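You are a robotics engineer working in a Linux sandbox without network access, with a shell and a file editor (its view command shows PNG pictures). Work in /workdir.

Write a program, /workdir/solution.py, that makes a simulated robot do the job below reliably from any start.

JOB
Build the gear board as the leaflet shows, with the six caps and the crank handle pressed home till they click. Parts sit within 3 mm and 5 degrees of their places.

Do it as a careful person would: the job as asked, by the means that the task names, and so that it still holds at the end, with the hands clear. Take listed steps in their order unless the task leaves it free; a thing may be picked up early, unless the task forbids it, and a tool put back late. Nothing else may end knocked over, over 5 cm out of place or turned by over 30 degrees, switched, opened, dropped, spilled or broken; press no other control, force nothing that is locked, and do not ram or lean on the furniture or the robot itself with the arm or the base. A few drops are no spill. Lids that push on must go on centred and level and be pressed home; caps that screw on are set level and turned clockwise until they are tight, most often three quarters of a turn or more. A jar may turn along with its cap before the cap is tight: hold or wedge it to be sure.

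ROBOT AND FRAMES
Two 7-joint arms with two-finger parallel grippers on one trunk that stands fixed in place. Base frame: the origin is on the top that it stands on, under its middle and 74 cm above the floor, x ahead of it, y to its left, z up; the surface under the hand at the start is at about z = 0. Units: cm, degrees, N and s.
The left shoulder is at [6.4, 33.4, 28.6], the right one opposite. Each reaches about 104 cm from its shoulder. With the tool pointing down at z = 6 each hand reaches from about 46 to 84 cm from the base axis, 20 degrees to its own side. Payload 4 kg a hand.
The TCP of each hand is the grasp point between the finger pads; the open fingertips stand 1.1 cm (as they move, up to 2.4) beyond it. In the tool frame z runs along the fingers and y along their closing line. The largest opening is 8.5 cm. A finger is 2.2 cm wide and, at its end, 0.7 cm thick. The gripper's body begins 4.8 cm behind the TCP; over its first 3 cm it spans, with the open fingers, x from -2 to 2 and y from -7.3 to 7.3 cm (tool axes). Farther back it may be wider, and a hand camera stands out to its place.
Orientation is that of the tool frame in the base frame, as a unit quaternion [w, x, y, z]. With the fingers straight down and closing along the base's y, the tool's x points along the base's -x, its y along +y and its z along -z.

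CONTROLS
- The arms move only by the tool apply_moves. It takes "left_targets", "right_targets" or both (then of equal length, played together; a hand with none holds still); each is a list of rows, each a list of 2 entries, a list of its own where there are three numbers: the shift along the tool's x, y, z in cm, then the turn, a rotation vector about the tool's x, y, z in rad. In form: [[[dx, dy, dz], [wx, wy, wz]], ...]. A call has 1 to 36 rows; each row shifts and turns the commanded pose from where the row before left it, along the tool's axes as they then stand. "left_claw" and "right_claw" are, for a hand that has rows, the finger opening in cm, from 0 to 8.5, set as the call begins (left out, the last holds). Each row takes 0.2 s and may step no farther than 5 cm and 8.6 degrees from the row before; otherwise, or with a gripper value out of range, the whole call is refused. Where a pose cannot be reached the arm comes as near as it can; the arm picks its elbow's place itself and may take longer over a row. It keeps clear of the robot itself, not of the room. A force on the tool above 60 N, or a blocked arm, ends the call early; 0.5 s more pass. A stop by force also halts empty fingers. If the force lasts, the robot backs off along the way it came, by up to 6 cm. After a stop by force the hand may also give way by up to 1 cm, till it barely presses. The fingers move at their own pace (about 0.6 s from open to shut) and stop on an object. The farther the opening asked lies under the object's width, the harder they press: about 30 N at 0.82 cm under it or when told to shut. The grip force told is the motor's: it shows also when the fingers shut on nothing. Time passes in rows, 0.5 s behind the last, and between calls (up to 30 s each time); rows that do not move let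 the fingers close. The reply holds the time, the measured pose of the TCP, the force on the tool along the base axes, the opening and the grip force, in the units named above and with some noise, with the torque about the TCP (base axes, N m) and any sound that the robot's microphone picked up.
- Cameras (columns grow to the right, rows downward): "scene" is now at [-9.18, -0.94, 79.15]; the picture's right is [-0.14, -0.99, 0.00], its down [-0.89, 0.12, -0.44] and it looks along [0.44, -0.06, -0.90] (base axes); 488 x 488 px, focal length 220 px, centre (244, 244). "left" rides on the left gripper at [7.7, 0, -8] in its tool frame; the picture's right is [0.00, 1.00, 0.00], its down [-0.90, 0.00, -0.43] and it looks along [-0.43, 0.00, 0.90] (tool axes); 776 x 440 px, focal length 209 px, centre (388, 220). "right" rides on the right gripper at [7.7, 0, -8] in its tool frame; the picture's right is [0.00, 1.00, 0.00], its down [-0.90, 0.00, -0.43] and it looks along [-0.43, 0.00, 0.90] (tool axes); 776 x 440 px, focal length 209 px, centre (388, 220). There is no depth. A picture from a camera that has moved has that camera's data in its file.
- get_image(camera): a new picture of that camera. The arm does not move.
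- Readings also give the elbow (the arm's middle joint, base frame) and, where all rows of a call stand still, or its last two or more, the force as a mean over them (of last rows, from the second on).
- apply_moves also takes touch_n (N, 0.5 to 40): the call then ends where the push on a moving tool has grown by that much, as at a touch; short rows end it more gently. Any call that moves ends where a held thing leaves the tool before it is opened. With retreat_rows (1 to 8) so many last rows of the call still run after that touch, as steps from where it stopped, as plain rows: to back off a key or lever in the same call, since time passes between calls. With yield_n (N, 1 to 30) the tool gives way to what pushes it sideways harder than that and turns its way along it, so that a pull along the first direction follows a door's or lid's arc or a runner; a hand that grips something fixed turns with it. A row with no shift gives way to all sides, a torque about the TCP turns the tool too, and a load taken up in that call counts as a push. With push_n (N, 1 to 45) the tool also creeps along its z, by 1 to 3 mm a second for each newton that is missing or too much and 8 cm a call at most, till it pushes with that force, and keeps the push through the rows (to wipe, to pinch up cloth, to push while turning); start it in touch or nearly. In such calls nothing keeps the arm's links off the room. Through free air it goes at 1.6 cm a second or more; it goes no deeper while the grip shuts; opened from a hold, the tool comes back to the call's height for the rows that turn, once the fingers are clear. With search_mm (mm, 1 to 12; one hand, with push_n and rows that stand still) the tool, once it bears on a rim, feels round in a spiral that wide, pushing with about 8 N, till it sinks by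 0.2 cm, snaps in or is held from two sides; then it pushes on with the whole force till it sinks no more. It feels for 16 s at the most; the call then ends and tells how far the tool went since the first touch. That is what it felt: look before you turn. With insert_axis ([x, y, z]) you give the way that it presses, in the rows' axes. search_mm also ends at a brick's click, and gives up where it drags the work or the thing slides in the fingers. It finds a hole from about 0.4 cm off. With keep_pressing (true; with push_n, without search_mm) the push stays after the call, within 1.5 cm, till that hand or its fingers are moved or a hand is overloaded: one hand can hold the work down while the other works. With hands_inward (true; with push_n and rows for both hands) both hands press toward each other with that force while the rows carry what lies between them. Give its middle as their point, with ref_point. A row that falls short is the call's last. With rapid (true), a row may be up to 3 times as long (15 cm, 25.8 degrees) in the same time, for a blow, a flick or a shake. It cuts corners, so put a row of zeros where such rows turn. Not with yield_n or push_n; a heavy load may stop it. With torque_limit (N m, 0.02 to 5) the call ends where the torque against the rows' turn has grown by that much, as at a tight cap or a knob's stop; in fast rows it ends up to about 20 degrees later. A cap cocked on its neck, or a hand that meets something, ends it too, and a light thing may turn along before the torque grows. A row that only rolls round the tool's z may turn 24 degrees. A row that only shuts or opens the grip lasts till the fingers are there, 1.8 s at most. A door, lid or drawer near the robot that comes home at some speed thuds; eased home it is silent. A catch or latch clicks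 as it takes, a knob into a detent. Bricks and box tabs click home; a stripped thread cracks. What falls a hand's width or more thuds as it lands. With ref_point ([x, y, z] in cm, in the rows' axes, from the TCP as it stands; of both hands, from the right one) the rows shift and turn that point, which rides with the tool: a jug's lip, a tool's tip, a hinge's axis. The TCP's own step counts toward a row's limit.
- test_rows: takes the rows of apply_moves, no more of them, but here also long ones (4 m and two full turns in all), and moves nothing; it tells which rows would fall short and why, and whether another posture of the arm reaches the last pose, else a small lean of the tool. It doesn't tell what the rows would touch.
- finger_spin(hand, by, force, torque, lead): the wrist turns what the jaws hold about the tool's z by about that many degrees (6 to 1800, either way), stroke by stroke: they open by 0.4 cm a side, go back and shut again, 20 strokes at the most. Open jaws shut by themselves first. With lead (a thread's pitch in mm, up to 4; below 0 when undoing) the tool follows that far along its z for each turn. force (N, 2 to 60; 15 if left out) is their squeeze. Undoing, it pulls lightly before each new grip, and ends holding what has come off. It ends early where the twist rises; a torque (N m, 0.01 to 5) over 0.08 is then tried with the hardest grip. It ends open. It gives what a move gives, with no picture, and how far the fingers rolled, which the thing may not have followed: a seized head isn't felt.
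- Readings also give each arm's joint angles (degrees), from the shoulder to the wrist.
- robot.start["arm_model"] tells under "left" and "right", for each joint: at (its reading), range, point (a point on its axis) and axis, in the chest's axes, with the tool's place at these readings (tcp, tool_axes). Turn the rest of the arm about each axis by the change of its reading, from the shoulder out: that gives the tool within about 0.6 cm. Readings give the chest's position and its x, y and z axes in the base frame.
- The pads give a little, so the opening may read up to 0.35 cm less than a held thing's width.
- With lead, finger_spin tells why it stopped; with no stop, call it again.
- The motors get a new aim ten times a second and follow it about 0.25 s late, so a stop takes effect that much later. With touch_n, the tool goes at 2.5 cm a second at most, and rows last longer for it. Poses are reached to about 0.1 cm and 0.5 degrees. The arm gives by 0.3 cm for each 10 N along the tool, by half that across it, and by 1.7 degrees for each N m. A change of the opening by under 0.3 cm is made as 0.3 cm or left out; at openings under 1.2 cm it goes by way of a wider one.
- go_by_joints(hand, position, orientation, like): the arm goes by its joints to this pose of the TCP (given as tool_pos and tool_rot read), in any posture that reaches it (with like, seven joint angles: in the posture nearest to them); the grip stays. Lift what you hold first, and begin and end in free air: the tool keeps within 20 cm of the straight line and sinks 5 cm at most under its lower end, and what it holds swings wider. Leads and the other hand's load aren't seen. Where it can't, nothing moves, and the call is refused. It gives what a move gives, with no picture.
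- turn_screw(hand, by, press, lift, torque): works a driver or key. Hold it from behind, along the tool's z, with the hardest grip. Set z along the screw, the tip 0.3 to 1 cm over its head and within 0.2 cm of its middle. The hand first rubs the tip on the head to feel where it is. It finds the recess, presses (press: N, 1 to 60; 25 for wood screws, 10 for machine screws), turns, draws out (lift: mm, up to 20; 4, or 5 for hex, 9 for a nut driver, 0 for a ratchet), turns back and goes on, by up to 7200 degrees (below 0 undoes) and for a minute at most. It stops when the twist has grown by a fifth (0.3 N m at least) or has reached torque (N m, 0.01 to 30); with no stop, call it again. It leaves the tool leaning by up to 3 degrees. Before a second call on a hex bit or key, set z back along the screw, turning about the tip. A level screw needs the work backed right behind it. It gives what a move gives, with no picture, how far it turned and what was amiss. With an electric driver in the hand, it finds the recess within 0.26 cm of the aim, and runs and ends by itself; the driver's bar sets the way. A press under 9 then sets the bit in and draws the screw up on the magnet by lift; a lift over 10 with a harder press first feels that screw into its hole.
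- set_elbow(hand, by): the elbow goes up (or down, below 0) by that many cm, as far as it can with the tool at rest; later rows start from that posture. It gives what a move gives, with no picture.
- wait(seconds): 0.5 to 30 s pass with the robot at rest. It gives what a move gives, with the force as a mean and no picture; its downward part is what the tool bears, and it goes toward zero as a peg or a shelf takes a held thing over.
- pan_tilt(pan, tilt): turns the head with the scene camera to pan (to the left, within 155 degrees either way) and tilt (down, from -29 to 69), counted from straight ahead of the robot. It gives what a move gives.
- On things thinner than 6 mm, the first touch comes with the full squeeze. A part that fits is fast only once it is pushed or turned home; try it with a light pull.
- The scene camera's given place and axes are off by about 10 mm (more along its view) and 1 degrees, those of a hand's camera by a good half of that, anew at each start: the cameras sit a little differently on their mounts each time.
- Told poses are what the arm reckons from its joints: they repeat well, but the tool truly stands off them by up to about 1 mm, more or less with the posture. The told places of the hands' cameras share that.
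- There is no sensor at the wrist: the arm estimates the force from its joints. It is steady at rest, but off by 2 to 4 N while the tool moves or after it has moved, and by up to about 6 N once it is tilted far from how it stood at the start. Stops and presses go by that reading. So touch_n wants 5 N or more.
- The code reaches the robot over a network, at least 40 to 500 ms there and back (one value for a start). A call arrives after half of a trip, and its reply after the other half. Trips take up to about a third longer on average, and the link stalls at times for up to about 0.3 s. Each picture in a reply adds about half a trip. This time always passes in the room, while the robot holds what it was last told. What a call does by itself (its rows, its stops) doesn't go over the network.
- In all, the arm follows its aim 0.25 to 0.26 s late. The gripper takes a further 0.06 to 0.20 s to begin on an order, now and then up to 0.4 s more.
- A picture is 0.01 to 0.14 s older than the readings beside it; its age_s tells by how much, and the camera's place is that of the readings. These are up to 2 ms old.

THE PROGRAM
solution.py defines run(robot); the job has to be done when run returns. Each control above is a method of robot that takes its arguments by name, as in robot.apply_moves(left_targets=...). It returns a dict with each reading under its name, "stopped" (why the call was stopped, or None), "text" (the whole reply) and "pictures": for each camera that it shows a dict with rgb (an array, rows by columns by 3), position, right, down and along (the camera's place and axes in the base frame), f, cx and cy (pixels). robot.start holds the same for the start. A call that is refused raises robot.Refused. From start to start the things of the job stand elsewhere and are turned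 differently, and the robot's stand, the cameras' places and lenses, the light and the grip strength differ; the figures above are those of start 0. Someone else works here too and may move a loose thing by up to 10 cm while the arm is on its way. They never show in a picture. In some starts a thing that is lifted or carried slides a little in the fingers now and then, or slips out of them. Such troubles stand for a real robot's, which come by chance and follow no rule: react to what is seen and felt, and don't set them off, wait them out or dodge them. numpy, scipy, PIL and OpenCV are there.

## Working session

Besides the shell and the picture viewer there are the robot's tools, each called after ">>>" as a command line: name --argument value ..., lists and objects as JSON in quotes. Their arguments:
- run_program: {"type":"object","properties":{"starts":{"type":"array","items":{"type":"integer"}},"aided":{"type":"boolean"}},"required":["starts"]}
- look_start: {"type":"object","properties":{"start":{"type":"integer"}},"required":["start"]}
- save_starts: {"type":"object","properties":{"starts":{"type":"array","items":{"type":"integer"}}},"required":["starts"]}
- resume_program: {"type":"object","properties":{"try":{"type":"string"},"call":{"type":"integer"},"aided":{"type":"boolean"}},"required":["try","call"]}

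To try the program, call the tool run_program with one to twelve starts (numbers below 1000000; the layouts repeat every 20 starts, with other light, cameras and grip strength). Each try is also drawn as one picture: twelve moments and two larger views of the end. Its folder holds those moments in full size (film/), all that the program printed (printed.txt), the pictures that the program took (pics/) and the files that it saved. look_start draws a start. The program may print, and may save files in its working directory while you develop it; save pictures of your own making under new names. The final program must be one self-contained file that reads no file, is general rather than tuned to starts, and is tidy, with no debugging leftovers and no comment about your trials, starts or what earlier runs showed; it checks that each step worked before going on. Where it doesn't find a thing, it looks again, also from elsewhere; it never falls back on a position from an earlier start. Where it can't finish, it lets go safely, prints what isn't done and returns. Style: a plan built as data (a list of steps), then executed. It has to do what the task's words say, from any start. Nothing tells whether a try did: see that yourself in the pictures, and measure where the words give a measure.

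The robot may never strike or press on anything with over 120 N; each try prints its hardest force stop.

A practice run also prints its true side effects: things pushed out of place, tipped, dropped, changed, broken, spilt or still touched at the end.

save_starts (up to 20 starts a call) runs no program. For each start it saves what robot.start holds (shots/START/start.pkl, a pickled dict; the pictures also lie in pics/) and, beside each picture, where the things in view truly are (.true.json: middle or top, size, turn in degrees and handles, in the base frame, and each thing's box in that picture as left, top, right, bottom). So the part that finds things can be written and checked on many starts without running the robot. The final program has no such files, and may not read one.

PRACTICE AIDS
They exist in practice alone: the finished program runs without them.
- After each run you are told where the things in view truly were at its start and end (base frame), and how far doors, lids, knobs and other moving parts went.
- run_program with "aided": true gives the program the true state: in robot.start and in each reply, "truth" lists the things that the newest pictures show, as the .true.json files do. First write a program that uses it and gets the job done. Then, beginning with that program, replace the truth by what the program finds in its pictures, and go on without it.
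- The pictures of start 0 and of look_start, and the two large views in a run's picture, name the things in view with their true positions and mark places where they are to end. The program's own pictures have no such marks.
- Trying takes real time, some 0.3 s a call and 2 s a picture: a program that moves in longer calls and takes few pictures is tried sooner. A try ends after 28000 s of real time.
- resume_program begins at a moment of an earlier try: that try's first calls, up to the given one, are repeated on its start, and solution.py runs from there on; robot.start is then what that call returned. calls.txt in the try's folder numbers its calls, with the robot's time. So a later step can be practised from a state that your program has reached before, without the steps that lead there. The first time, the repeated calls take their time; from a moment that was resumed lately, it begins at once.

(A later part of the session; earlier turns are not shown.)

```bash
cd /workdir && ls && ls dev && wc -l src/* && cat dev/hooks.py && cat dev/build.sh && cat dev/pr.sh
```

```text
dev
pics
runs
shots
solution.py
src
start0
a.png
b.png
base0.py
build.sh
cal.pkl
cams.py
clean.py
col.py
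cp.pkl
data.py
ed.py
ev.py
geo.py
geo2.py
geo3.py
geo4.py
gp.pkl
hooks.py
kp.pkl
leaf.npy
looks.py
m_left0.png
m_left1.png
m_scene0.png
m_scene1.png
mont.py
oracle.py
ov.py
pr.sh
replay.py
sfit.py
sfit2.py
sfit3.py
sfit4.py
sfit5.py
sfit6.py
shapes.py
show1.py
show2.py
show3.py
snap.py
sum.sh
t1.py
t10.py
t11.py
t12.py
t13.py
t14.py
t15.py
t16.py
t2.py
t3.py
t4.py
t5.py
t6.py
t7.py
t8.py
t9.py
tumbled.pkl
x0.pkl
   74 src/a_head.py
  218 src/b_vision.py
  130 src/c_kit.py
  204 src/d_hand.py
  132 src/e_find.py
  305 src/f_desk.py
  445 src/g_job.py
 1508 total


# ================= development hooks =================
import builtins as _bi, pickle as _pk, time as _tm, traceback as _tb
np.set_printoptions(precision=2, suppress=True, linewidth=200)
_S = dict(t=0, truth=[], log=[], n=0)
class _Rob:
    def __init__(s, r): s._r = r; s.start = r.start; s.Refused = r.Refused; _S['log'].append(('start', {}, _strip(r.start)))
    def __getattr__(s, n):
        def call(**kw):
            r = getattr(s._r, n)(**kw); _S['n'] += 1; _S['log'].append((n, kw, _strip(r))); _S['t'] = r.get('time_s', _S['t']); _S['r'] = r
            if r.get('truth'): _S['truth'] = r['truth']
            ex = [l for l in r['text'].split('\n') if any(w in l for w in ('heard', 'reach', 'leant', 'blocked', 'passed'))]
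            if ex: _p('   !', [e[:150] for e in ex])
            return r
        return call
def _strip(r):
    r = dict(r); r['pictures'] = {k: {a: b for a, b in v.items() if a != 'rgb'} for k, v in r.get('pictures', {}).items()}; return r
def _p(*a): print(f"[{_S['n']} {_S['t']:.0f}]", *a)
def _rv(T): return Rotation.from_matrix(T[:3, :3]).as_rotvec(degrees=True)
def _true(part, pose):
    n = 'peg cap' if part is CAP else part.name; c = carry(pose, [0, 0, part.height / 2]); ts = [t for t in _S['truth'] if t['name'] == n]
    if not ts: return ''
    t = min(ts, key=lambda t: length(t['centre'] - c)); return f"err {c - t['centre']} {wrap(bearing(pose[:3,0]) - t['yaw'], part.period) if part.period else 0:.1f} tilt {t['tilt']}"
def _wrap(cls, name):
    def deco(f):
        old = getattr(cls, name); setattr(cls, name, lambda s, *a, **k: f(old, s, *a, **k))
    return deco
_fit0 = fit
def fit(*a, **k): f = _fit0(*a, **k); _S['fit'] = f; return f
@_wrap(Job, 'adjust_camera')
def _(old, s, h, *a):
    r = old(s, h, *a)
    if a[2] < 9: _p('calib', h.name, round(r, 2), h.mount[:3, 3], s.board[:3, 3], round(bearing(s.board[:3, 0]), 2))
    return r
@_wrap(Job, 'survey')
def _(old, s, *a, **k):
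    old(s, *a, **k); _p('survey', a[0][:2], [f"{i.part.name[:3]} {i.pose[0,3]:.0f},{i.pose[1,3]:.0f},{i.pose[2,3]:.1f},{lean_of(i.pose):.0f}" for i in s.loose])
@_wrap(Job, 'examine')
def _(old, s, part, pt):
    old(s, part, pt); i = s.loose[-1] if s.loose else None; _p('examine', part.name, pt, i and (i.part.name, i.pose[:3,3], i.pose[:3,2], _true(i.part, i.pose)))
@_wrap(Job, 'take')
def _(old, s, item, way):
    old(s, item, way); h = s.hand; _p('TOOK', item.part.name, h.name, round(way.cost, 1), h.stance(h.pose)[[0,1,3,4]].round(), '->', h.stance(way.goal @ inverse(s.held))[[0,1,3,4]].round(), h.opening, _true(item.part, item.pose))
@_wrap(Hand, 'untwist')
def _(old, s, g):
    j = s.joints; old(s, g); _p('UNTWIST', s.name, j.round(), s.joints.round())
@_wrap(Job, 'sight_held')
def _(old, s, v):
    h0 = s.held; h = old(s, v); d = (v.tool @ h) @ inverse(v.tool @ h0); _S['hm'] = f"held {h[:3,3] - h0[:3,3]} rot {_rv(shift() @ inverse(v.tool) @ d @ v.tool).round(1)} m {_S['fit'].match:.2f}"; return h
@_wrap(Job, 'sight_seat')
def _(old, s, place):
    b0 = s.board; g = old(s, place); f = _S['fit']; _p('  aim', _S['hm'], f"board m {f.match:.2f} n {f.support} d {(s.board - b0)[:2,3]} z {f.pose[2,3]:.2f}", _true(place.part, s.hand.pose @ s.held)); return g
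@_wrap(Hand, 'slide')
def _(old, s, goal, step=1.5, touch=None):
    r = old(s, goal, step, touch); _S.setdefault('sl', []).append((touch, r, s.pose, _S['r'][s.name + '_ft_force'])); return r
@_wrap(Job, 'insert')
def _(old, s, place, goal):
    _S['sl'] = []
    try: return old(s, place, goal)
    finally: _p('  insert', ' '.join(f"{t or ''}{'' if r or not t else 'x'}{(p - goal)[:3,3]}".replace(' ', ',').replace(',,', ',') for t, r, p, F in _S['sl'][2:]))
@_wrap(Job, 'sight_placed')
def _(old, s, place, v):
    p = old(s, place, v)
    _p('  placed', place.name, None if p is None else f"{(p - place.seat)[:3,3]} {wrap(bearing((inverse(place.seat) @ p)[:3,0]), place.part.period) if place.part.period else 0:.1f} " + _true(place.part, s.board @ p), place.clicked); return p
@_wrap(Job, 'press')
def _(old, s, place):
    _S['sl'] = []
    try: return old(s, place)
    finally:
        if _S['sl']: _p('  press', s.hand.name, ' '.join(f"{t}{'' if r else 'x'}:{p[2,3] - FINGERTIP:.2f}/{F[2]:.0f}" for t, r, p, F in _S['sl'] if t), place.clicked)
@_wrap(Job, '__init__')
def _(old, s, *a): _S['job'] = s; old(s, *a)
@_wrap(Hand, 'look')
def _(old, h):
    import sys
    v = old(h); j = _S['job']; f = sys._getframe(1); names = []
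    while f: names.append(f.f_code.co_name); f = f.f_back
    _S.setdefault('looks', []).append(dict(i=_S['n'], hand=h.name, tool=v.tool, opening=v.opening, mount=h.mount, cast=h.cast, table=h.table, board=j.board, layout=j.layout, why=[n for n in names if n[0] not in '_<'][:4], filled=[p.filled for p in j.places], held=j.held)); return v
DROP = lambda place: True
if DROP is not None:
    _rng = np.random.default_rng(); _dropped = []
    @_wrap(Job, 'put_on')
    def _(old, s, place, goal):
        if place in _dropped or not DROP(place): return old(s, place, goal)
        _dropped.append(place); h = s.hand; f = _rng.uniform(0.1, 1.0); here = h.pose @ s.held
        mid = shift(*place_of(goal - here) * [f, f, 0]) @ here
        try: s.carry_over(mid)
        except Setback: pass
        h.send([h.pose] * 6, claw=4.5); h.look(); n = 'peg cap' if place.part is CAP else place.part.name
        ts = sorted([t for t in _S['truth'] if t['name'] == n], key=lambda t: length(t['centre'][:2] - mid[:2, 3]))[:1]
        print('DROP', place.name, round(f, 2), mid[:2, 3], [(t['centre'], t['tilt']) for t in ts]); s.source = s.held = None
        raise Setback('dropped')
    @_wrap(Job, 'perform')
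    def _(old, s, action, place):
        if getattr(place, 'dead', 0): return
        try: old(s, action, place)
        except Setback as e: print('DEAD', e); place.dead = 1; s.release()
_run0 = run
def run(robot):
    t0 = _tm.process_time()
    try: _run0(_Rob(robot))
    except Exception: print(_tb.format_exc())
    finally:
        _pk.dump(_S['log'], open('log.pkl', 'wb')); _pk.dump(_S.get('looks'), open('looks.pkl', 'wb')); _p('cpu', round(_tm.process_time() - t0)); _bi.print('\n' * 3000, end='')
#!/bin/sh
cd /workdir; cat src/[a-z]_*.py > dev/clean.py
if [ "$1" = clean ]; then cp dev/clean.py solution.py; else cat dev/clean.py dev/hooks.py > solution.py; fi
python3 -c "import ast;ast.parse(open('solution.py').read())" && wc -l solution.py
#!/bin/sh
# pr.sh RUN [grep pattern]
grep -v '^$' runs/$1/printed.txt | grep -E "${2:-.}" | cut -c1-${3:-190}
```

```bash
cd /workdir && cat src/a_head.py src/b_vision.py src/c_kit.py
```

```text
"""Builds the gear board: six gears onto their pegs, six caps, then the crank handle.

Units are cm, degrees, N and s. A pose is a 4 x 4 matrix, in the base frame unless said
otherwise. A part's own frame lies in the middle of its underside, with z along its axis.
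"""
import copy
import itertools
import re
from dataclasses import dataclass

import cv2
import numpy as np
from scipy.spatial.transform import Rotation

UP = np.array([0.0, 0.0, 1.0])


# ---------------------------------------------------------------- poses

def shift(x=0.0, y=0.0, z=0.0):
    pose = np.eye(4)
    pose[:3, 3] = x, y, z
    return pose


def turn(x=0.0, y=0.0, z=0.0):
    pose = np.eye(4)
    pose[:3, :3] = cv2.Rodrigues(np.radians([x, y, z]))[0]
    return pose


def offset(six):
    return shift(*six[:3]) @ turn(*six[3:])


def inverse(pose):
    return np.linalg.inv(pose)


def step_between(start, end):
    """The shift and turn, along the axes of `start`, that lead to `end`."""
    step = inverse(start) @ end
    return np.r_[step[:3, 3], Rotation.from_matrix(step[:3, :3]).as_rotvec(degrees=True)]


def carry(pose, points):
    return np.asarray(points) @ pose[:3, :3].T + pose[:3, 3]


def place_of(pose):
    return pose[:3, 3].copy()


def bearing(vector):
    return np.degrees(np.arctan2(vector[1], vector[0]))


def lean_of(pose):
    return np.degrees(np.arccos(np.clip(pose[2, 2], -1, 1)))


def wrap(angle, period=360.0):
    return (angle + period / 2) % period - period / 2


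def length(vector):
    return np.linalg.norm(vector, axis=-1)


def polar(radius, angle):
    angle = np.radians(angle)
    return np.stack([radius * np.cos(angle), radius * np.sin(angle)], axis=-1)


# ---------------------------------------------------------------- seeing

# Each material as a sector in log-chroma: its range of hue and its range of strength.
SECTORS = dict(blue=((225, 255), (0.6, 9)), purple=((280, 350), (0.4, 9)),
               green=((112, 165), (0.5, 9)), red=((15, 40), (0.65, 9)),
               orange=((52, 64), (0.95, 9)), yellow=((77, 90), (0.9, 9)),
               wood=((60, 85), (0.33, 0.7)))
BOARD_CHROMA = polar(0.45, 67)


def chroma_of(rgb):
    red, green, blue = np.moveaxis(np.log(rgb + 8), -1, 0)
    return np.stack([red - green, (red + green) / 2 - blue], axis=-1)


class View:
    """A picture with the camera's pose; `clear` marks the pixels that the gripper leaves free."""

    def __init__(self, picture, pose=None):
        self.rgb = cv2.GaussianBlur(np.asarray(picture["rgb"], np.float32)[..., :3], (0, 0), 0.6)
        self.focal = picture["f"]
        self.centre = np.array([picture["cx"], picture["cy"]]) - 0.5
        self.pose = pose
        if pose is None:
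            self.pose = shift(*picture["position"])
            axes = np.array([picture["right"], picture["down"], picture["along"]]).T
            self.pose[:3, :3] = Rotation.from_matrix(axes).as_matrix()
        self.clear = np.ones(self.rgb.shape[:2], np.float32)
        self.cast = np.zeros(2)     # of the light and the camera, in log-chroma
        self.maps = {}

    def project(self, points, pose=None):
        pose = self.pose if pose is None else pose
        local = (points - pose[:3, 3]) @ pose[:3, :3]
        return local[..., :2] / np.maximum(local[..., 2:], 0.5) * self.focal + self.centre

    def hide(self, points, margin):
        """Leaves out what lies behind the convex hull of the points."""
        hull = cv2.convexHull(np.int32(self.project(points).round()))
        cv2.fillConvexPoly(self.clear, hull, 0)
        cv2.polylines(self.clear, [hull], True, 0, 2 * margin)

    def without(self, bodies):
        """A copy that leaves out the given pairs of a solid and its pose."""
        view = copy.copy(self)
        view.clear = self.clear.copy()
        for solid, pose in bodies:
            view.hide(carry(pose, solid.rings.reshape(-1, 3)), 2)
        return view

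    def likeness(self, colour):
        """How much each pixel looks like the material, from 0 to 1."""
        if colour not in self.maps:
            unclipped = np.clip((255 - self.rgb.min(2, keepdims=True)) / 30, 0, 1)
            chroma = chroma_of(self.rgb) - self.cast * unclipped
            if colour == "white":
                light = np.log((self.rgb + 8) / 263).mean(2)
                like = np.exp(0.7 * light - (length(chroma) / 0.33) ** 2)
            else:
                hues, strengths = SECTORS[colour]
                middle = np.mean(hues)
                hue = middle + wrap(np.degrees(np.arctan2(chroma[..., 1], chroma[..., 0])) - middle)
                way = polar(1, np.clip(hue, *hues))
                nearest = way * np.clip((chroma * way).sum(-1, keepdims=True), *strengths)
                like = np.exp(-(length(chroma - nearest) / 0.25) ** 1.5)
            self.maps[colour] = like.astype(np.float32)
        return self.maps[colour]


def sample(image, pixels, smooth=cv2.INTER_LINEAR):
    return cv2.remap(image, pixels.astype(np.float32), None, smooth)


class Solid:
    """A body as a stack of closed rings, each given by its height and its outline in x and y.

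    Its rim is sought where `colour` ends; `any_edge` is the weight of edges of any other kind.
    """

    def __init__(self, colour, sections, at=np.eye(4), any_edge=0.0):
        rings = [np.c_[outline, np.full(len(outline), z)] for z, outline in sections]
        stack = [rings[0] * UP, rings[0]]
        for low, high in zip(rings, rings[1:]):
            pieces = max(1, int(np.ceil((high[0, 2] - low[0, 2]) / 0.3)))
            stack += list(np.linspace(low, high, pieces + 1)[1:])
        self.colour, self.any_edge = colour, any_edge
        self.rings = a = carry(at, stack + [rings[-1] * UP])
        self.onward = b = np.roll(a, -1, axis=1)
        self.normals = np.cross(b[1:] - a[:-1], a[1:] - b[:-1])
        self.middles = (a[1:] + a[:-1] + b[1:] + b[:-1]) / 4

    def outline(self, view, pose):
        """Points of the silhouette that are in sight: own coordinates, pixels, outward normals."""
        camera = inverse(pose) @ view.pose
        front = ((camera[:3, 3] - self.middles) * self.normals).sum(-1) > 0
        round_, upward = front[1:] != front[:-1], front != np.roll(front, -1, axis=1)
        starts = np.r_[self.rings[1:-1][round_], self.onward[:-1][upward]]
        ends = np.r_[self.onward[1:-1][round_], self.onward[1:][upward]]
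        side = np.where(np.r_[front[1:][round_], front[upward]], 1.0, -1.0)
        points = (starts + ends) / 2
        pixels = view.project(points, camera)
        way = (view.project(ends, camera) - view.project(starts, camera)) * side[:, None]
        normals = np.c_[-way[:, 1], way[:, 0]] / (length(way)[:, None] + 1e-9)
        keep = length(way) > 0.7
        if keep.any():
            keep &= sample(view.clear, pixels[None])[0] > 0.99
        if keep.any():
            corner = pixels[keep].min(0) - 3
            body = np.zeros((2 * (pixels[keep].max(0) + 3 - corner)).astype(int)[::-1], np.uint8)
            for ring in view.project(self.rings[1:-1], camera):
                cv2.fillPoly(body, [np.int32((ring - corner) * 16)], 1, shift=3)
            keep &= sample(body, 2 * (pixels + normals - corner)[None], cv2.INTER_NEAREST)[0] == 0
        return points[keep], pixels[keep], normals[keep]

    def colouring(self, view, pose):
        """How much the faces in sight look like the body's material, from 0 to 1."""
        camera = inverse(pose) @ view.pose
        pixels = view.project(self.middles, camera)
        areas = np.maximum(((camera[:3, 3] - self.middles) * self.normals).sum(-1), 0)
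        areas *= sample(view.clear, pixels)
        return (sample(view.likeness(self.colour), pixels) * areas).sum() / (areas.sum() + 1e-9)


@dataclass
class Edges:
    """Model points matched to edges in one picture; `expected` counts those that were in sight."""
    view: View
    points: np.ndarray
    pixels: np.ndarray
    normals: np.ndarray
    expected: int

    def misses(self, pose, camera=None):
        seen = self.view.project(carry(pose, self.points), camera)
        return ((seen - self.pixels) * self.normals).sum(1)


def find_edges(view, solids, pose, reach):
    """Looks up to `reach` pixels to either side of each silhouette for the real edge."""
    found, expected = [np.zeros((0, 7))], 0
    steps = np.arange(-reach - 1.5, reach + 1.51, 0.5)
    for solid in solids:
        points, pixels, normals = solid.outline(view, pose)
        if not len(points):
            continue
        expected += len(points)
        lines = pixels[:, None] + normals[:, None] * steps[:, None]
        clear = sample(view.clear, lines)
        like = sample(view.likeness(solid.colour), lines) if solid.colour else 0 * clear
        fall = np.maximum(like[:, :-6] - like[:, 6:], 0) + solid.any_edge
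        fall *= clear[:, :-6] * clear[:, 6:]
        tone = np.sqrt(np.abs(sample(view.rgb, lines, cv2.INTER_CUBIC)))
        slope = length(tone[:, 4:-2] - tone[:, 2:-4])
        peak = (slope[:, 1:-1] >= slope[:, :-2]) & (slope[:, 1:-1] > slope[:, 2:])
        near = 1 - 0.5 * (steps[4:-4] / reach) ** 2
        score = peak * fall[:, 1:-1] * slope[:, 1:-1] * near
        rows, best = np.arange(len(points)), score.argmax(1) + 1
        before, top, after = (slope[rows, best + k] for k in (-1, 0, 1))
        away = steps[best + 3] + 0.25 * (before - after) / np.minimum(before - 2 * top + after, -1e-6)
        good = (score.max(1) > 0) & (top > 0.3) & (fall[rows, best] > 0.12)
        found.append(np.c_[points, pixels + normals * away[:, None], normals][good])
    found = np.vstack(found)
    return Edges(view, found[:, :3], found[:, 3:5], found[:, 5:], expected)


def adjust(misses, start, spread, tolerance):
    """Robust least squares with the unknowns expected within `spread` of zero.

    Returns the unknowns and their covariance.
    """
    values, prior = np.array(start, float), np.diag(1 / np.square(spread))
    for _ in range(4):
        now = misses(values)
        slopes = np.array([misses(values + step) - now for step in 1e-4 * np.eye(len(values))]) / 1e-4
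        weighted = slopes / (1 + (now / tolerance) ** 2) ** 2
        information = weighted @ slopes.T + prior
        values -= np.linalg.solve(information, weighted @ now + prior @ values)
    return values, np.linalg.inv(information)


@dataclass
class Fit:
    pose: np.ndarray
    match: float        # share of the silhouette in sight that lies on an edge
    support: int        # number of such points
    doubt: np.ndarray   # standard deviations of the shift and turn
    edges: list
    body: Solid

    def is_clear(self):
        """Whether both the outline and the colour within it are the body's."""
        return (self.match > 0.6 and self.support >= 14 * len(self.edges)
                and np.mean([self.body.colouring(e.view, self.pose) for e in self.edges]) > 0.35)


def fit(views, solids, guess, spread, reaches=(6, 3, 2), axes=None):
    """Moves a model from `guess` till its silhouette lies on the edges in the pictures.

    `spread` tells how far it may shift and turn along the axes of the pose `axes` (its own if
    left out).
    """
    axes = guess if axes is None else axes
    rest = inverse(axes) @ guess
    values = np.zeros(6)

    def misses(six):
        pose = axes @ offset(six) @ rest
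        return np.concatenate([e.misses(pose) for e in edges])

    for reach in reaches:
        edges = [find_edges(view, solids, axes @ offset(values) @ rest, reach) for view in views]
        values, covariance = adjust(misses, values, spread, 0.7 * reach)
    support = int((np.abs(misses(values)) < 0.9).sum())
    expected = max(1, sum(e.expected for e in edges))
    return Fit(axes @ offset(values) @ rest, support / expected, support,
               np.sqrt(np.diag(covariance)), edges, solids[0])


# ---------------------------------------------------------------- the kit and the plan

TRAY_FLOOR, TRAY_RIM, BOARD_TOP, WASHER_TOP, PEG_TOP = 0.4, 1.6, 2.35, 2.39, 5.9
BOARD_HALF = np.array([8.245, 15.742])
GEAR_HEIGHT, CRANK_ARM = 2.6, 2.6
FLOORS = np.array([0.0, TRAY_FLOOR, BOARD_TOP])
HOLDER_FLOOR = 0.6
# The leaflet leans back behind the board: its x is its thickness, y its width and z its height.
LEAFLET = shift(17.3) @ turn(y=30)
LEAFLET_HALF_WIDTH, LEAFLET_HEIGHT = 21.5, 31.0

# The leaflet's view from above, in its order: colour, teeth, peg and the bearing of a tooth.
# The board's x points away from the builder. The blue gear's tooth is the one by the crank hole.
GEAR_TABLE = [("blue", 16, (-2.197, 9.797), 170.0), ("yellow", 8, (2.336, 5.716), 4.4),
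              ("green", 12, (-0.058, 1.213), 23.9), ("red", 10, (3.390, -3.200), 18.6),
              ("purple", 9, (-0.723, -5.770), 26.6), ("orange", 11, (-2.299, -10.621), 11.0)]


def lathe(colour, profile, at=np.eye(4), any_edge=0.0):
    """A round body from its profile of (height, radius)."""
    sections = [(z, polar(radius, np.arange(32) * 360 / 32)) for z, radius in profile]
    return Solid(colour, sections, at, any_edge)


def ring(radius, at):
    """A circular edge whose two sides may have any colour."""
    return lathe(None, [(-0.001, radius), (0.0, radius)], at, any_edge=1.0)


def board_solid():
    def rim(inset):
        corners = [np.sign(polar(1, 45 + start)) * (BOARD_HALF - 2.0)
                   + polar(2.0 - inset, start + np.linspace(0, 90, 5)) for start in range(0, 360, 90)]
        corners = np.vstack(corners)
        pieces = [2, 2, 2, 2, 24, 2, 2, 2, 2, 48] * 2
        return np.vstack([np.linspace(a, b, n, endpoint=False)
                          for a, b, n in zip(corners, np.roll(corners, -1, axis=0), pieces)])

    return Solid("wood", [(0, rim(0)), (BOARD_TOP - 0.23, rim(0)), (BOARD_TOP, rim(0.23))],
                 any_edge=0.08)


def gear_solid(colour, teeth):
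    def toothed(bevel):
        radii = teeth / 4 + np.array([-0.564, -0.282, 0, 0.213, 0.426]) - bevel * np.linspace(0, 0.08, 5)
        half_widths = np.array([0.333, 0.37, 0.315, 0.219, 0.104]) * (1 - 0.48 * bevel)
        flank = np.degrees(np.arcsin(half_widths / radii))
        angles = np.r_[-flank, flank[::-1], 180 / teeth] + 360 / teeth * np.arange(teeth)[:, None]
        return polar(np.tile(np.r_[radii, radii[::-1], radii[0]], teeth), angles.ravel())

    hub = polar(1, (np.arange(11 * teeth) - 4.5) * 360 / (11 * teeth))
    return Solid(colour, [(0, toothed(1)), (0.18, toothed(0)), (0.8, toothed(0)), (1.0, toothed(1)),
                          (1.001, 1.21 * hub), (2.45, 1.21 * hub), (GEAR_HEIGHT, 1.08 * hub)])


@dataclass(eq=False)
class Part:
    name: str
    model: list         # the body, then its inner edges
    teeth: int          # 0 for a round part
    period: float       # the turn about its axis after which it looks the same; 0 if round
    radius: float
    height: float
    waist: float        # height of its widest place
    width: float        # across the place where it is gripped
    grip: float         # height down to which the fingertips reach
    depth: float        # how far it goes on after it meets the peg or hole

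    @property
    def colour(self):
        return self.model[0].colour

    def lowest(self, pose):
        return carry(pose, self.model[0].rings)[..., 2].min()

    def middle(self, pose):
        return carry(pose, self.waist * UP)


def gear(colour, teeth):
    model = [gear_solid(colour, teeth), ring(0.515, shift(z=GEAR_HEIGHT))]
    period = 360 / teeth
    if colour == "blue":
        model, period = model + [ring(0.41, shift(CRANK_ARM, 0, 0.9))], 360
    return Part(f"{colour} gear", model, teeth, period, teeth / 4 + 0.45, GEAR_HEIGHT, 0.6,
                width=2.48, grip=1.25, depth=PEG_TOP - WASHER_TOP)


CAP_PROFILE = [(0, 1.115), (1.05, 1.115), (1.6, 0.81)]
CAP = Part("cap", [lathe("white", CAP_PROFILE, any_edge=0.15), ring(1.115, shift(z=1.05))],
           0, 0, 1.12, 1.6, 0.9, width=2.2, grip=0.2, depth=0.8)
CRANK_PROFILE = [(0, 0.3), (0.1, 0.4), (0.8, 0.4), (0.801, 0.655), (2.55, 0.655), (2.93, 0.92),
                 (4.73, 0.92), (5.3, 0.47)]
CRANK = Part("crank handle", [lathe("wood", CRANK_PROFILE, any_edge=0.15), ring(0.47, shift(z=5.3))],
             0, 0, 0.92, 5.3, 3.8, width=1.8, grip=2.7, depth=0.9)
GEARS = [gear(colour, teeth) for colour, teeth, _, _ in GEAR_TABLE]
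BOARD = board_solid()


@dataclass(eq=False)
class Place:
    """Where a part belongs, in the board's frame, and how far the work on it has come."""
    name: str
    part: Part
    seat: np.ndarray
    clicked: bool = False
    pose: np.ndarray = None     # of its part, as last seen

    @property
    def filled(self):
        return self.pose is not None

    def errors(self):
        """By how much a gear stands too high, and by how much it is turned."""
        off = inverse(self.seat) @ self.pose
        return off[2, 3], wrap(bearing(off[:3, 0]), self.part.period)


def make_plan():
    """The steps of the leaflet as a list of (action, place)."""
    gears, caps = [], []
    for part, (colour, _, peg, tooth) in zip(GEARS, GEAR_TABLE):
        gears.append(Place(part.name, part, shift(*peg, WASHER_TOP) @ turn(z=tooth)))
        caps.append(Place(f"cap of the {colour} gear", CAP, shift(*peg, PEG_TOP - CAP.depth)))
    crank = Place(CRANK.name, CRANK, gears[0].seat @ shift(CRANK_ARM, 0, 0.1))
    return ([(action, place) for place in gears for action in ("fit", "mesh")]
            + [(action, place) for place in caps + [crank] for action in ("fit", "press")]
            + [("inspect", place) for place in gears + caps + [crank]])
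```

```bash
cd /workdir && cat src/d_hand.py src/e_find.py
```

```text
# ---------------------------------------------------------------- a hand

DOWN = turn(y=180)
FINGERTIP = 2.35            # beyond the TCP, at openings under 5 cm
WIDEST = 8.5                # opening of the fingers
WRIST = 31.0                # behind the TCP
UPPER_ARM, FOREARM = 42.1, 31.4
SPAN = 70.0                 # from shoulder to wrist, at the most
SIGHT_LINE = np.array([0, -0.36, 0.93])     # in a hand's camera: well clear of the fingers
SAFE_HEIGHT = 11.5          # of the TCP: the fingers pass over everything on the table


class Setback(Exception):
    """A step did not go as planned."""


def attitude(yaw, tilt=0.0, roll=0.0):
    """Fingers down, then tilted about their closing line so that the wrist goes toward `yaw`."""
    return turn(z=yaw) @ turn(y=tilt) @ turn(x=roll) @ DOWN


def finger_boxes(opening):
    """The fingers, their links and the gripper's body as ranges of the tool's x, y and z."""
    inner = opening / 2
    boxes = [((-1.1, 1.1), (inner + 0.05, inner + 0.7), (-1.4, FINGERTIP)),
             ((-0.85, 0.85), (inner + 0.5, inner + 1.7), (-2.4, 0.7)),
             ((-1.4, 1.4), (inner, inner + 2.1), (-5.0, -1.2)),
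             ((-1.4, 1.4), (inner + 1.0, inner + 3.5), (-7.0, -2.0)),
             ((-2.0, 2.0), (0.0, 7.5), (-8.0, -4.8))]
    return boxes + [(x, (-y[0], -y[1]), z) for x, y, z in boxes]


def hand_points(opening):
    """Points throughout the fingers, the camera and the wrist, in the tool's frame."""
    boxes = finger_boxes(opening) + [((4, 10.5), (-5, 5), (-11, -6)), ((-4, 4), (-4, 4), (-36, -8))]
    return np.array([point for box in boxes
                     for point in itertools.product(*(np.linspace(*span, 3) for span in box))])


HAND_POINTS = hand_points(5.0)


class Hand:
    """One arm. Every move is sent as the step from the measured pose, which takes out lag."""

    def __init__(self, robot, name):
        self.robot, self.name = robot, name
        self.shoulder = np.array([*robot.start["arm_model"][name]["point"][0][:2],
                                  robot.start["chest position"][2]])
        self.side = np.sign(self.shoulder[1])
        self.table = 0.0        # the height that this arm reads at the table top
        self.cast = np.zeros(2)
        self.leaflet = None
        self.sounds = []
        self.unreached = []     # poses that the arm has fallen short of
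        self.read(robot.start)
        self.mount = inverse(self.pose) @ View(robot.start["pictures"][name]).pose

    def read(self, reply):
        w, x, y, z = reply[f"{self.name}_tool_rot"]
        self.pose = shift(*reply[f"{self.name}_tool_pos"] - self.table * UP)
        self.pose[:3, :3] = Rotation.from_quat([x, y, z, w]).as_matrix()
        self.opening = reply[f"{self.name}_width"]
        self.joints = np.array(reply[f"{self.name}_joint angles"])
        self.listen(reply)

    def listen(self, reply):
        self.sounds += re.findall(r"snap|click|pop", str(reply.get("heard", "")))

    def leeway(self, pose):
        """How far the wrist may still go toward the shoulder, and away from it.

        Nearer in, the elbow would fold up, or the arm would lose its posture because the upper arm
        stands upright or the hand lies in line with the forearm.
        """
        wrist = carry(pose, [0, 0, -WRIST]) - self.shoulder
        out, span = length(wrist[:2]), length(wrist)
        at_wrist = np.arccos(np.clip((FOREARM ** 2 + span ** 2 - UPPER_ARM ** 2) / (2 * FOREARM * span), -1, 1))
        forearm = bearing([out, wrist[2]]) - np.degrees(at_wrist)
        bend = forearm - bearing([pose[2, 2], -pose[:2, 2] @ wrist[:2] / out]) % 360 + 270
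        return (min(out - np.clip(wrist[2] + 11.5, 26, 40), (bend - 20) / 1.6),
                np.sqrt(SPAN ** 2 - wrist[2] ** 2) - out)

    def is_twisted(self):
        """Whether the arm has left its plain posture, with the elbow up and the wrist bent down."""
        _, shoulder, upper_arm, _, forearm, wrist, _ = self.joints
        return min(shoulder, wrist) < 0 or max(abs(upper_arm), abs(forearm)) > 95

    def untwist(self, goal):
        """Goes by the joints to a pose with the fingers down, and into the plain posture."""
        x, y, z, w = Rotation.from_matrix(goal[:3, :3]).as_quat()
        plain = [-self.side * bearing(place_of(goal) - self.shoulder), 15, 0, 120, 0, 45, self.side * 135]
        self.read(self.robot.go_by_joints(hand=self.name, position=place_of(goal).tolist(),
                                          orientation=[w, x, y, z], like=np.array(plain).tolist()))

    def stance(self, pose):
        """A pose as x, y, z, spin, tilt and roll.

        The spin is the yaw counted from the arm's bearing; the last joint cannot pass a spin of 0.
        """
        yaw, tilt, roll = Rotation.from_matrix((pose @ DOWN)[:3, :3]).as_euler("ZYX", degrees=True)
        spin = (yaw - bearing(place_of(pose) - self.shoulder)) % 360
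        return np.array([*place_of(pose), spin, tilt, roll])

    def room_to_leaflet(self, pose):
        if self.leaflet is None:
            return np.inf
        x, y, z = carry(inverse(self.leaflet) @ pose, HAND_POINTS).T
        return np.max([-x, np.abs(y) - LEAFLET_HALF_WIDTH - 2, z - LEAFLET_HEIGHT - 2], axis=0).min()

    def pose_at(self, stance):
        """The pose of a stance, moved as far as the arm's reach and the leaflet call for."""
        way = bearing(stance[:3] - self.shoulder)
        pose = shift(*stance[:3]) @ attitude(way + stance[3], *stance[4:])
        for _ in range(4):
            inward, outward = self.leeway(pose)
            pose = shift(*polar(min(outward, 0) - min(inward, 0), way)) @ pose
            pose = shift(min(self.room_to_leaflet(pose) - 1.5, 0)) @ pose
        return pose

    def send(self, poses, claw=None, touch=None):
        """Plays the poses as rows. Tells whether a touch ended them."""
        rows = [[step[:3].tolist(), np.radians(step[3:]).tolist()]
                for step in map(step_between, [self.pose] + poses, poses)]
        options = {f"{self.name}_claw": claw, "touch_n": touch}
        options = {name: value for name, value in options.items() if value is not None}
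        for first in range(0, len(rows), 36):
            reply = self.robot.apply_moves(**{f"{self.name}_targets": rows[first:first + 36]}, **options)
            self.read(reply)
            if reply["stopped"]:
                if touch and "changed" in reply["stopped"]:
                    return True
                raise Setback(reply["stopped"])
        return False

    def slide(self, goal, step=1.5, touch=None):
        """Goes straight to a pose nearby."""
        way = step_between(self.pose, goal)
        count = int(max(length(way[:3]) / step, length(way[3:]) / 4)) + 1
        poses = [self.pose @ offset(way * (row + 1) / count) for row in range(count)]
        return self.send(poses + poses[-1:], touch=touch)

    def rise(self, height=SAFE_HEIGHT):
        if self.pose[2, 3] < height - 0.2:
            self.slide(shift(z=height - self.pose[2, 3]) @ self.pose)

    def travel(self, goal, claw=None, within=1.5):
        """Goes to a pose as straight as the reach allows, starting and ending gently."""
        start, end = self.stance(self.pose), self.stance(goal)
        start[3] -= 360 * round((start[3] - 180 + self.side * self.joints[6]) / 360)
        shares = np.linspace(0, 1, 41)[:, None]
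        stances = start + (end - start) * shares
        upright = min(1, abs(end[3] - start[3]) / 150) * np.sin(np.pi * shares)     # spares the wrist
        stances[:, 4:] *= 1 - upright
        stances[:, 2:3] += 1.5 * upright
        path = [self.pose, *map(self.pose_at, stances[1:-1]), goal]
        spins = abs(end[3] - start[3]) / len(shares)
        rows = np.cumsum([0] + [max(length(step[:3]) / 2, length(step[3:]) / 5, spins / 5, 1e-6)
                                for step in map(step_between, path, path[1:])])
        times = np.linspace(0, 1, int(rows[-1]) + 3)[1:]
        poses = []
        for at in np.interp(times ** 2 * (3 - 2 * times), rows / rows[-1], np.arange(len(path))):
            first = min(int(at), len(path) - 2)
            poses.append(path[first] @ offset(step_between(*path[first:first + 2]) * (at - first)))
        self.send(poses + [goal], claw=claw)
        short = step_between(self.pose, goal)
        if max(length(short[:3]), length(short[3:]) / 3) > within:
            self.unreached.append(goal)
            raise Setback(f"the {self.name} hand fell short of its goal")

    def grip(self, opening):
        self.send([self.pose] * 3, claw=opening)

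    def vantage(self, spot, distance, spin=45, tilt=0, roll=0):
        """The pose within reach, with about this attitude, whose camera has a spot well in view."""
        poses = []
        for leaning in np.arange(-20, 41, 5):
            ideal = attitude(bearing(spot - self.shoulder) + spin, leaning, roll)
            ideal = shift(*spot - carry(ideal @ self.mount, distance * SIGHT_LINE)) @ ideal
            stance = self.stance(ideal)
            out = stance[:2] - self.shoulder[:2]
            stance[:2] += polar(length(out), np.clip(bearing(out), -80, 80)) - out
            stance[2] = max(stance[2], SAFE_HEIGHT + 0.06 * abs(roll))
            stance[3] = np.clip(spin + wrap(stance[3] - spin), 20, 340)
            pose = self.pose_at(stance)
            poses.append((length(place_of(pose - ideal)[:2]) + 0.15 * abs(leaning - tilt), pose))
        return min(poses, key=lambda pair: pair[0])[1]

    def look(self):
        reply = self.robot.get_image(camera=self.name)
        self.listen(reply)
        view = View(reply["pictures"][self.name])
        view.tool, view.opening = self.pose, self.opening
        return self.frame(view)

    def frame(self, view, margin=1):
        """Gives a picture of this hand its camera's data and masks the gripper in it."""
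        view.pose, view.cast = view.tool @ self.mount, self.cast
        view.clear[:] = 1
        for box in finger_boxes(view.opening):
            view.hide(carry(view.tool, list(itertools.product(*box))), margin)
        return view


# ---------------------------------------------------------------- finding things

GRID = 0.25     # cm to a cell in the maps of the table


def table_map(view, colour, middle, half, height):
    """A colour's likeness as seen from straight above, for things at the given height."""
    steps = np.arange(-half, half, GRID)
    cells = np.dstack([*np.meshgrid(middle[0] + steps, middle[1] + steps, indexing="ij"),
                       np.full((len(steps), len(steps)), height)])
    pixels = view.project(cells)
    clear = sample(view.clear, pixels)
    return cells, sample(view.likeness(colour), pixels) * clear, clear


def find_board(view):
    """The pose of the wooden rectangle that has the board's size, or None."""
    cells, wood, _ = table_map(view, "wood", (35, 0), 70, BOARD_TOP)
    found = []
    for level in (0.85, 0.7, 0.55, 0.4):
        mask = cv2.morphologyEx(np.uint8(wood > level), cv2.MORPH_OPEN, np.ones((5, 5)))
        for contour in cv2.findContours(mask, cv2.RETR_EXTERNAL, cv2.CHAIN_APPROX_SIMPLE)[0]:
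            points = np.float32(cells[contour[:, 0, 1], contour[:, 0, 0], :2])
            middle, size, yaw = cv2.minAreaRect(points)
            error = length(np.sort(size) / (2 * BOARD_HALF) - 1)
            if error < 0.16 and cv2.contourArea(cv2.convexHull(points)) > 0.85 * np.prod(size):
                found.append((error, *middle, wrap(yaw + 90 * (size[0] > size[1]), 180)))
    if not found:
        return None
    _, x, y, yaw = min(found)
    return shift(x, y) @ turn(z=yaw)


def colour_cast(views, board):
    """By how much the board's colour in these pictures differs from its own."""
    points = carry(board, list(itertools.product(range(-5, 6), range(-12, 13), [BOARD_TOP])))
    colours = np.vstack([sample(view.rgb, pixels)[sample(view.clear, pixels) > 0.99]
                         for view in views for pixels in [view.project(points)[None]]])
    colours = colours[colours[:, 0] < 250]
    return np.median(chroma_of(colours), axis=0) - BOARD_CHROMA if len(colours) > 50 else np.zeros(2)


def find_spots(views, part, middle, half):
    """Points where the part's colour stands out at its size in all views, best first."""
    around = np.int32(polar((part.radius + 0.7) / GRID, np.arange(0, 360, 45)).round())
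    size = int((part.radius + 1.0) / GRID)

    def contrast_at(view, height):
        cells, like, clear = table_map(view, part.colour, middle, half + size * GRID, height)
        within, seen, without, seen_around = (cv2.GaussianBlur(image, (0, 0), blur / GRID)
                                              for blur in (0.35 * part.radius, 0.25)
                                              for image in (like, clear))
        without /= np.maximum(seen_around, 0.3)
        without = np.sort([np.roll(without, step, (0, 1)) for step in around], axis=0)[-3]
        return np.dstack([cells, (within / np.maximum(seen, 0.3) - without) * (seen > 0.6)])

    layers = np.array([np.min([contrast_at(view, height) for view in views], axis=0)
                       for height in np.arange(0.5, 6.6, 0.5)])
    best = np.take_along_axis(layers, layers[..., 3:].argmax(0)[None], 0)[0]
    contrast = best[..., 3]
    peaks = best[(contrast == cv2.dilate(contrast, np.ones((size, size))))
                 & (contrast > (0.12 if part.teeth else 0.04))
                 & (length(best[..., :2] - middle[:2]) < half)]
    return peaks[np.argsort(-peaks[:, 3]), :3]


def face_crank_hole(view, pose):
    """Turns the blue gear's pose by whole teeth till its x points at the crank hole."""
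    teeth = np.arange(16) * 22.5
    spots = polar(CRANK_ARM, teeth)[:, None] + polar(0.2, np.arange(0, 360, 45))
    pixels = view.project(carry(pose, np.dstack([spots, np.full(spots.shape[:2], 0.9)])))
    tone = np.log(sample(view.rgb, pixels) + 8)
    odd = length(tone - np.median(tone, axis=(0, 1))).mean(1) * sample(view.clear, pixels).min(1)
    odd -= (np.roll(odd, 2) + np.roll(odd, -2)) / 2
    return pose @ turn(z=teeth[odd.argmax()])


def face_hollow(view, pose):
    """Turns a cap's pose over where the end in view is hollow and should not be, or vice versa."""
    if 45 < lean_of(pose) < 135:
        return pose
    is_upright = lean_of(pose) < 90
    circles = [np.c_[polar(radius, np.arange(0, 360, 45)), np.full(8, CAP.height * is_upright)]
               for radius in (0.15, 0.75)]
    middle, rim = np.median(sample(view.rgb, view.project(carry(pose, circles))), axis=(1, 2))
    return pose @ shift(z=CAP.height) @ turn(y=180) if (middle < 0.7 * rim) == is_upright else pose


def fit_part(views, part, guess, shifts=(0.5, 0.5, 0.1), lean=0.3, reaches=(6, 3, 2)):
    """The best fit of a part near `guess`, however its teeth stand."""
    spins = np.arange(3) * 120 / part.teeth if part.teeth else [0]
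    spread = [*shifts, lean, lean, 10 if part.teeth else 0.01]
    best = max((fit(views, part.model[:1], guess @ turn(z=spin), spread, reaches,
                    axes=guess @ shift(z=part.waist)) for spin in spins), key=lambda f: f.match)
    if part.period == 360:
        best.pose = face_crank_hole(views[0], best.pose)
    if part is CAP:
        best.pose = face_hollow(views[0], best.pose)
    return best


def fit_standing(views, part, point):
    """The fit of a part that stands upright about a point, or None."""
    best = max((fit_part(views, part, shift(*point[:2], height), [0.5] * 3, reaches=reaches)
                for height, reaches in ((TRAY_FLOOR, (4, 3, 2)), (point[2] - part.waist, (8, 5, 3, 2)))),
               key=lambda found: found.match)
    on_floor = np.abs(FLOORS - best.pose[2, 3]).min() < 0.55 and lean_of(best.pose) < 90
    return best if on_floor and best.is_clear() else None


def fit_tumbled(views, part, point):
    """The best fit of a part that lies around a point in any attitude."""
    def merit(found):
        return found.match + 0.4 * min(0, part.lowest(found.pose) + 0.2)

    leans = (15, 45, 130, 160) if part.teeth else (45, 90, 135)
    turns = [np.eye(4), turn(y=180)] + [turn(*polar(lean, way)) for lean in leans
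                                        for way in range(0, 360, 30 if lean == 90 else 60)]
    guesses = [shift(*point) @ tumble @ shift(z=-part.waist) for tumble in turns]
    guesses += [shift(z=max(0, TRAY_FLOOR - part.lowest(guess))) @ guess for guess in guesses]
    fits = sorted((fit_part(views, part, guess, [0.5] * 3, 15, (7, 4)) for guess in guesses), key=merit)
    return max((fit_part(views, part, found.pose, [0.3] * 3, 8, (4, 3, 2, 2)) for found in fits[-8:]),
               key=merit)


def settled(part, pose):
    """The pose made level and set on its floor, where it is all but so."""
    floors = np.append(FLOORS, HOLDER_FLOOR) if part is CRANK else FLOORS
    floor = floors[np.abs(floors - pose[2, 3]).argmin()]
    if lean_of(pose) > (12 if part is CAP else 3) or abs(floor - pose[2, 3]) > 0.5:
        return pose
    return shift(*part.middle(pose)[:2], floor) @ turn(z=bearing(pose[:3, 0]))
```

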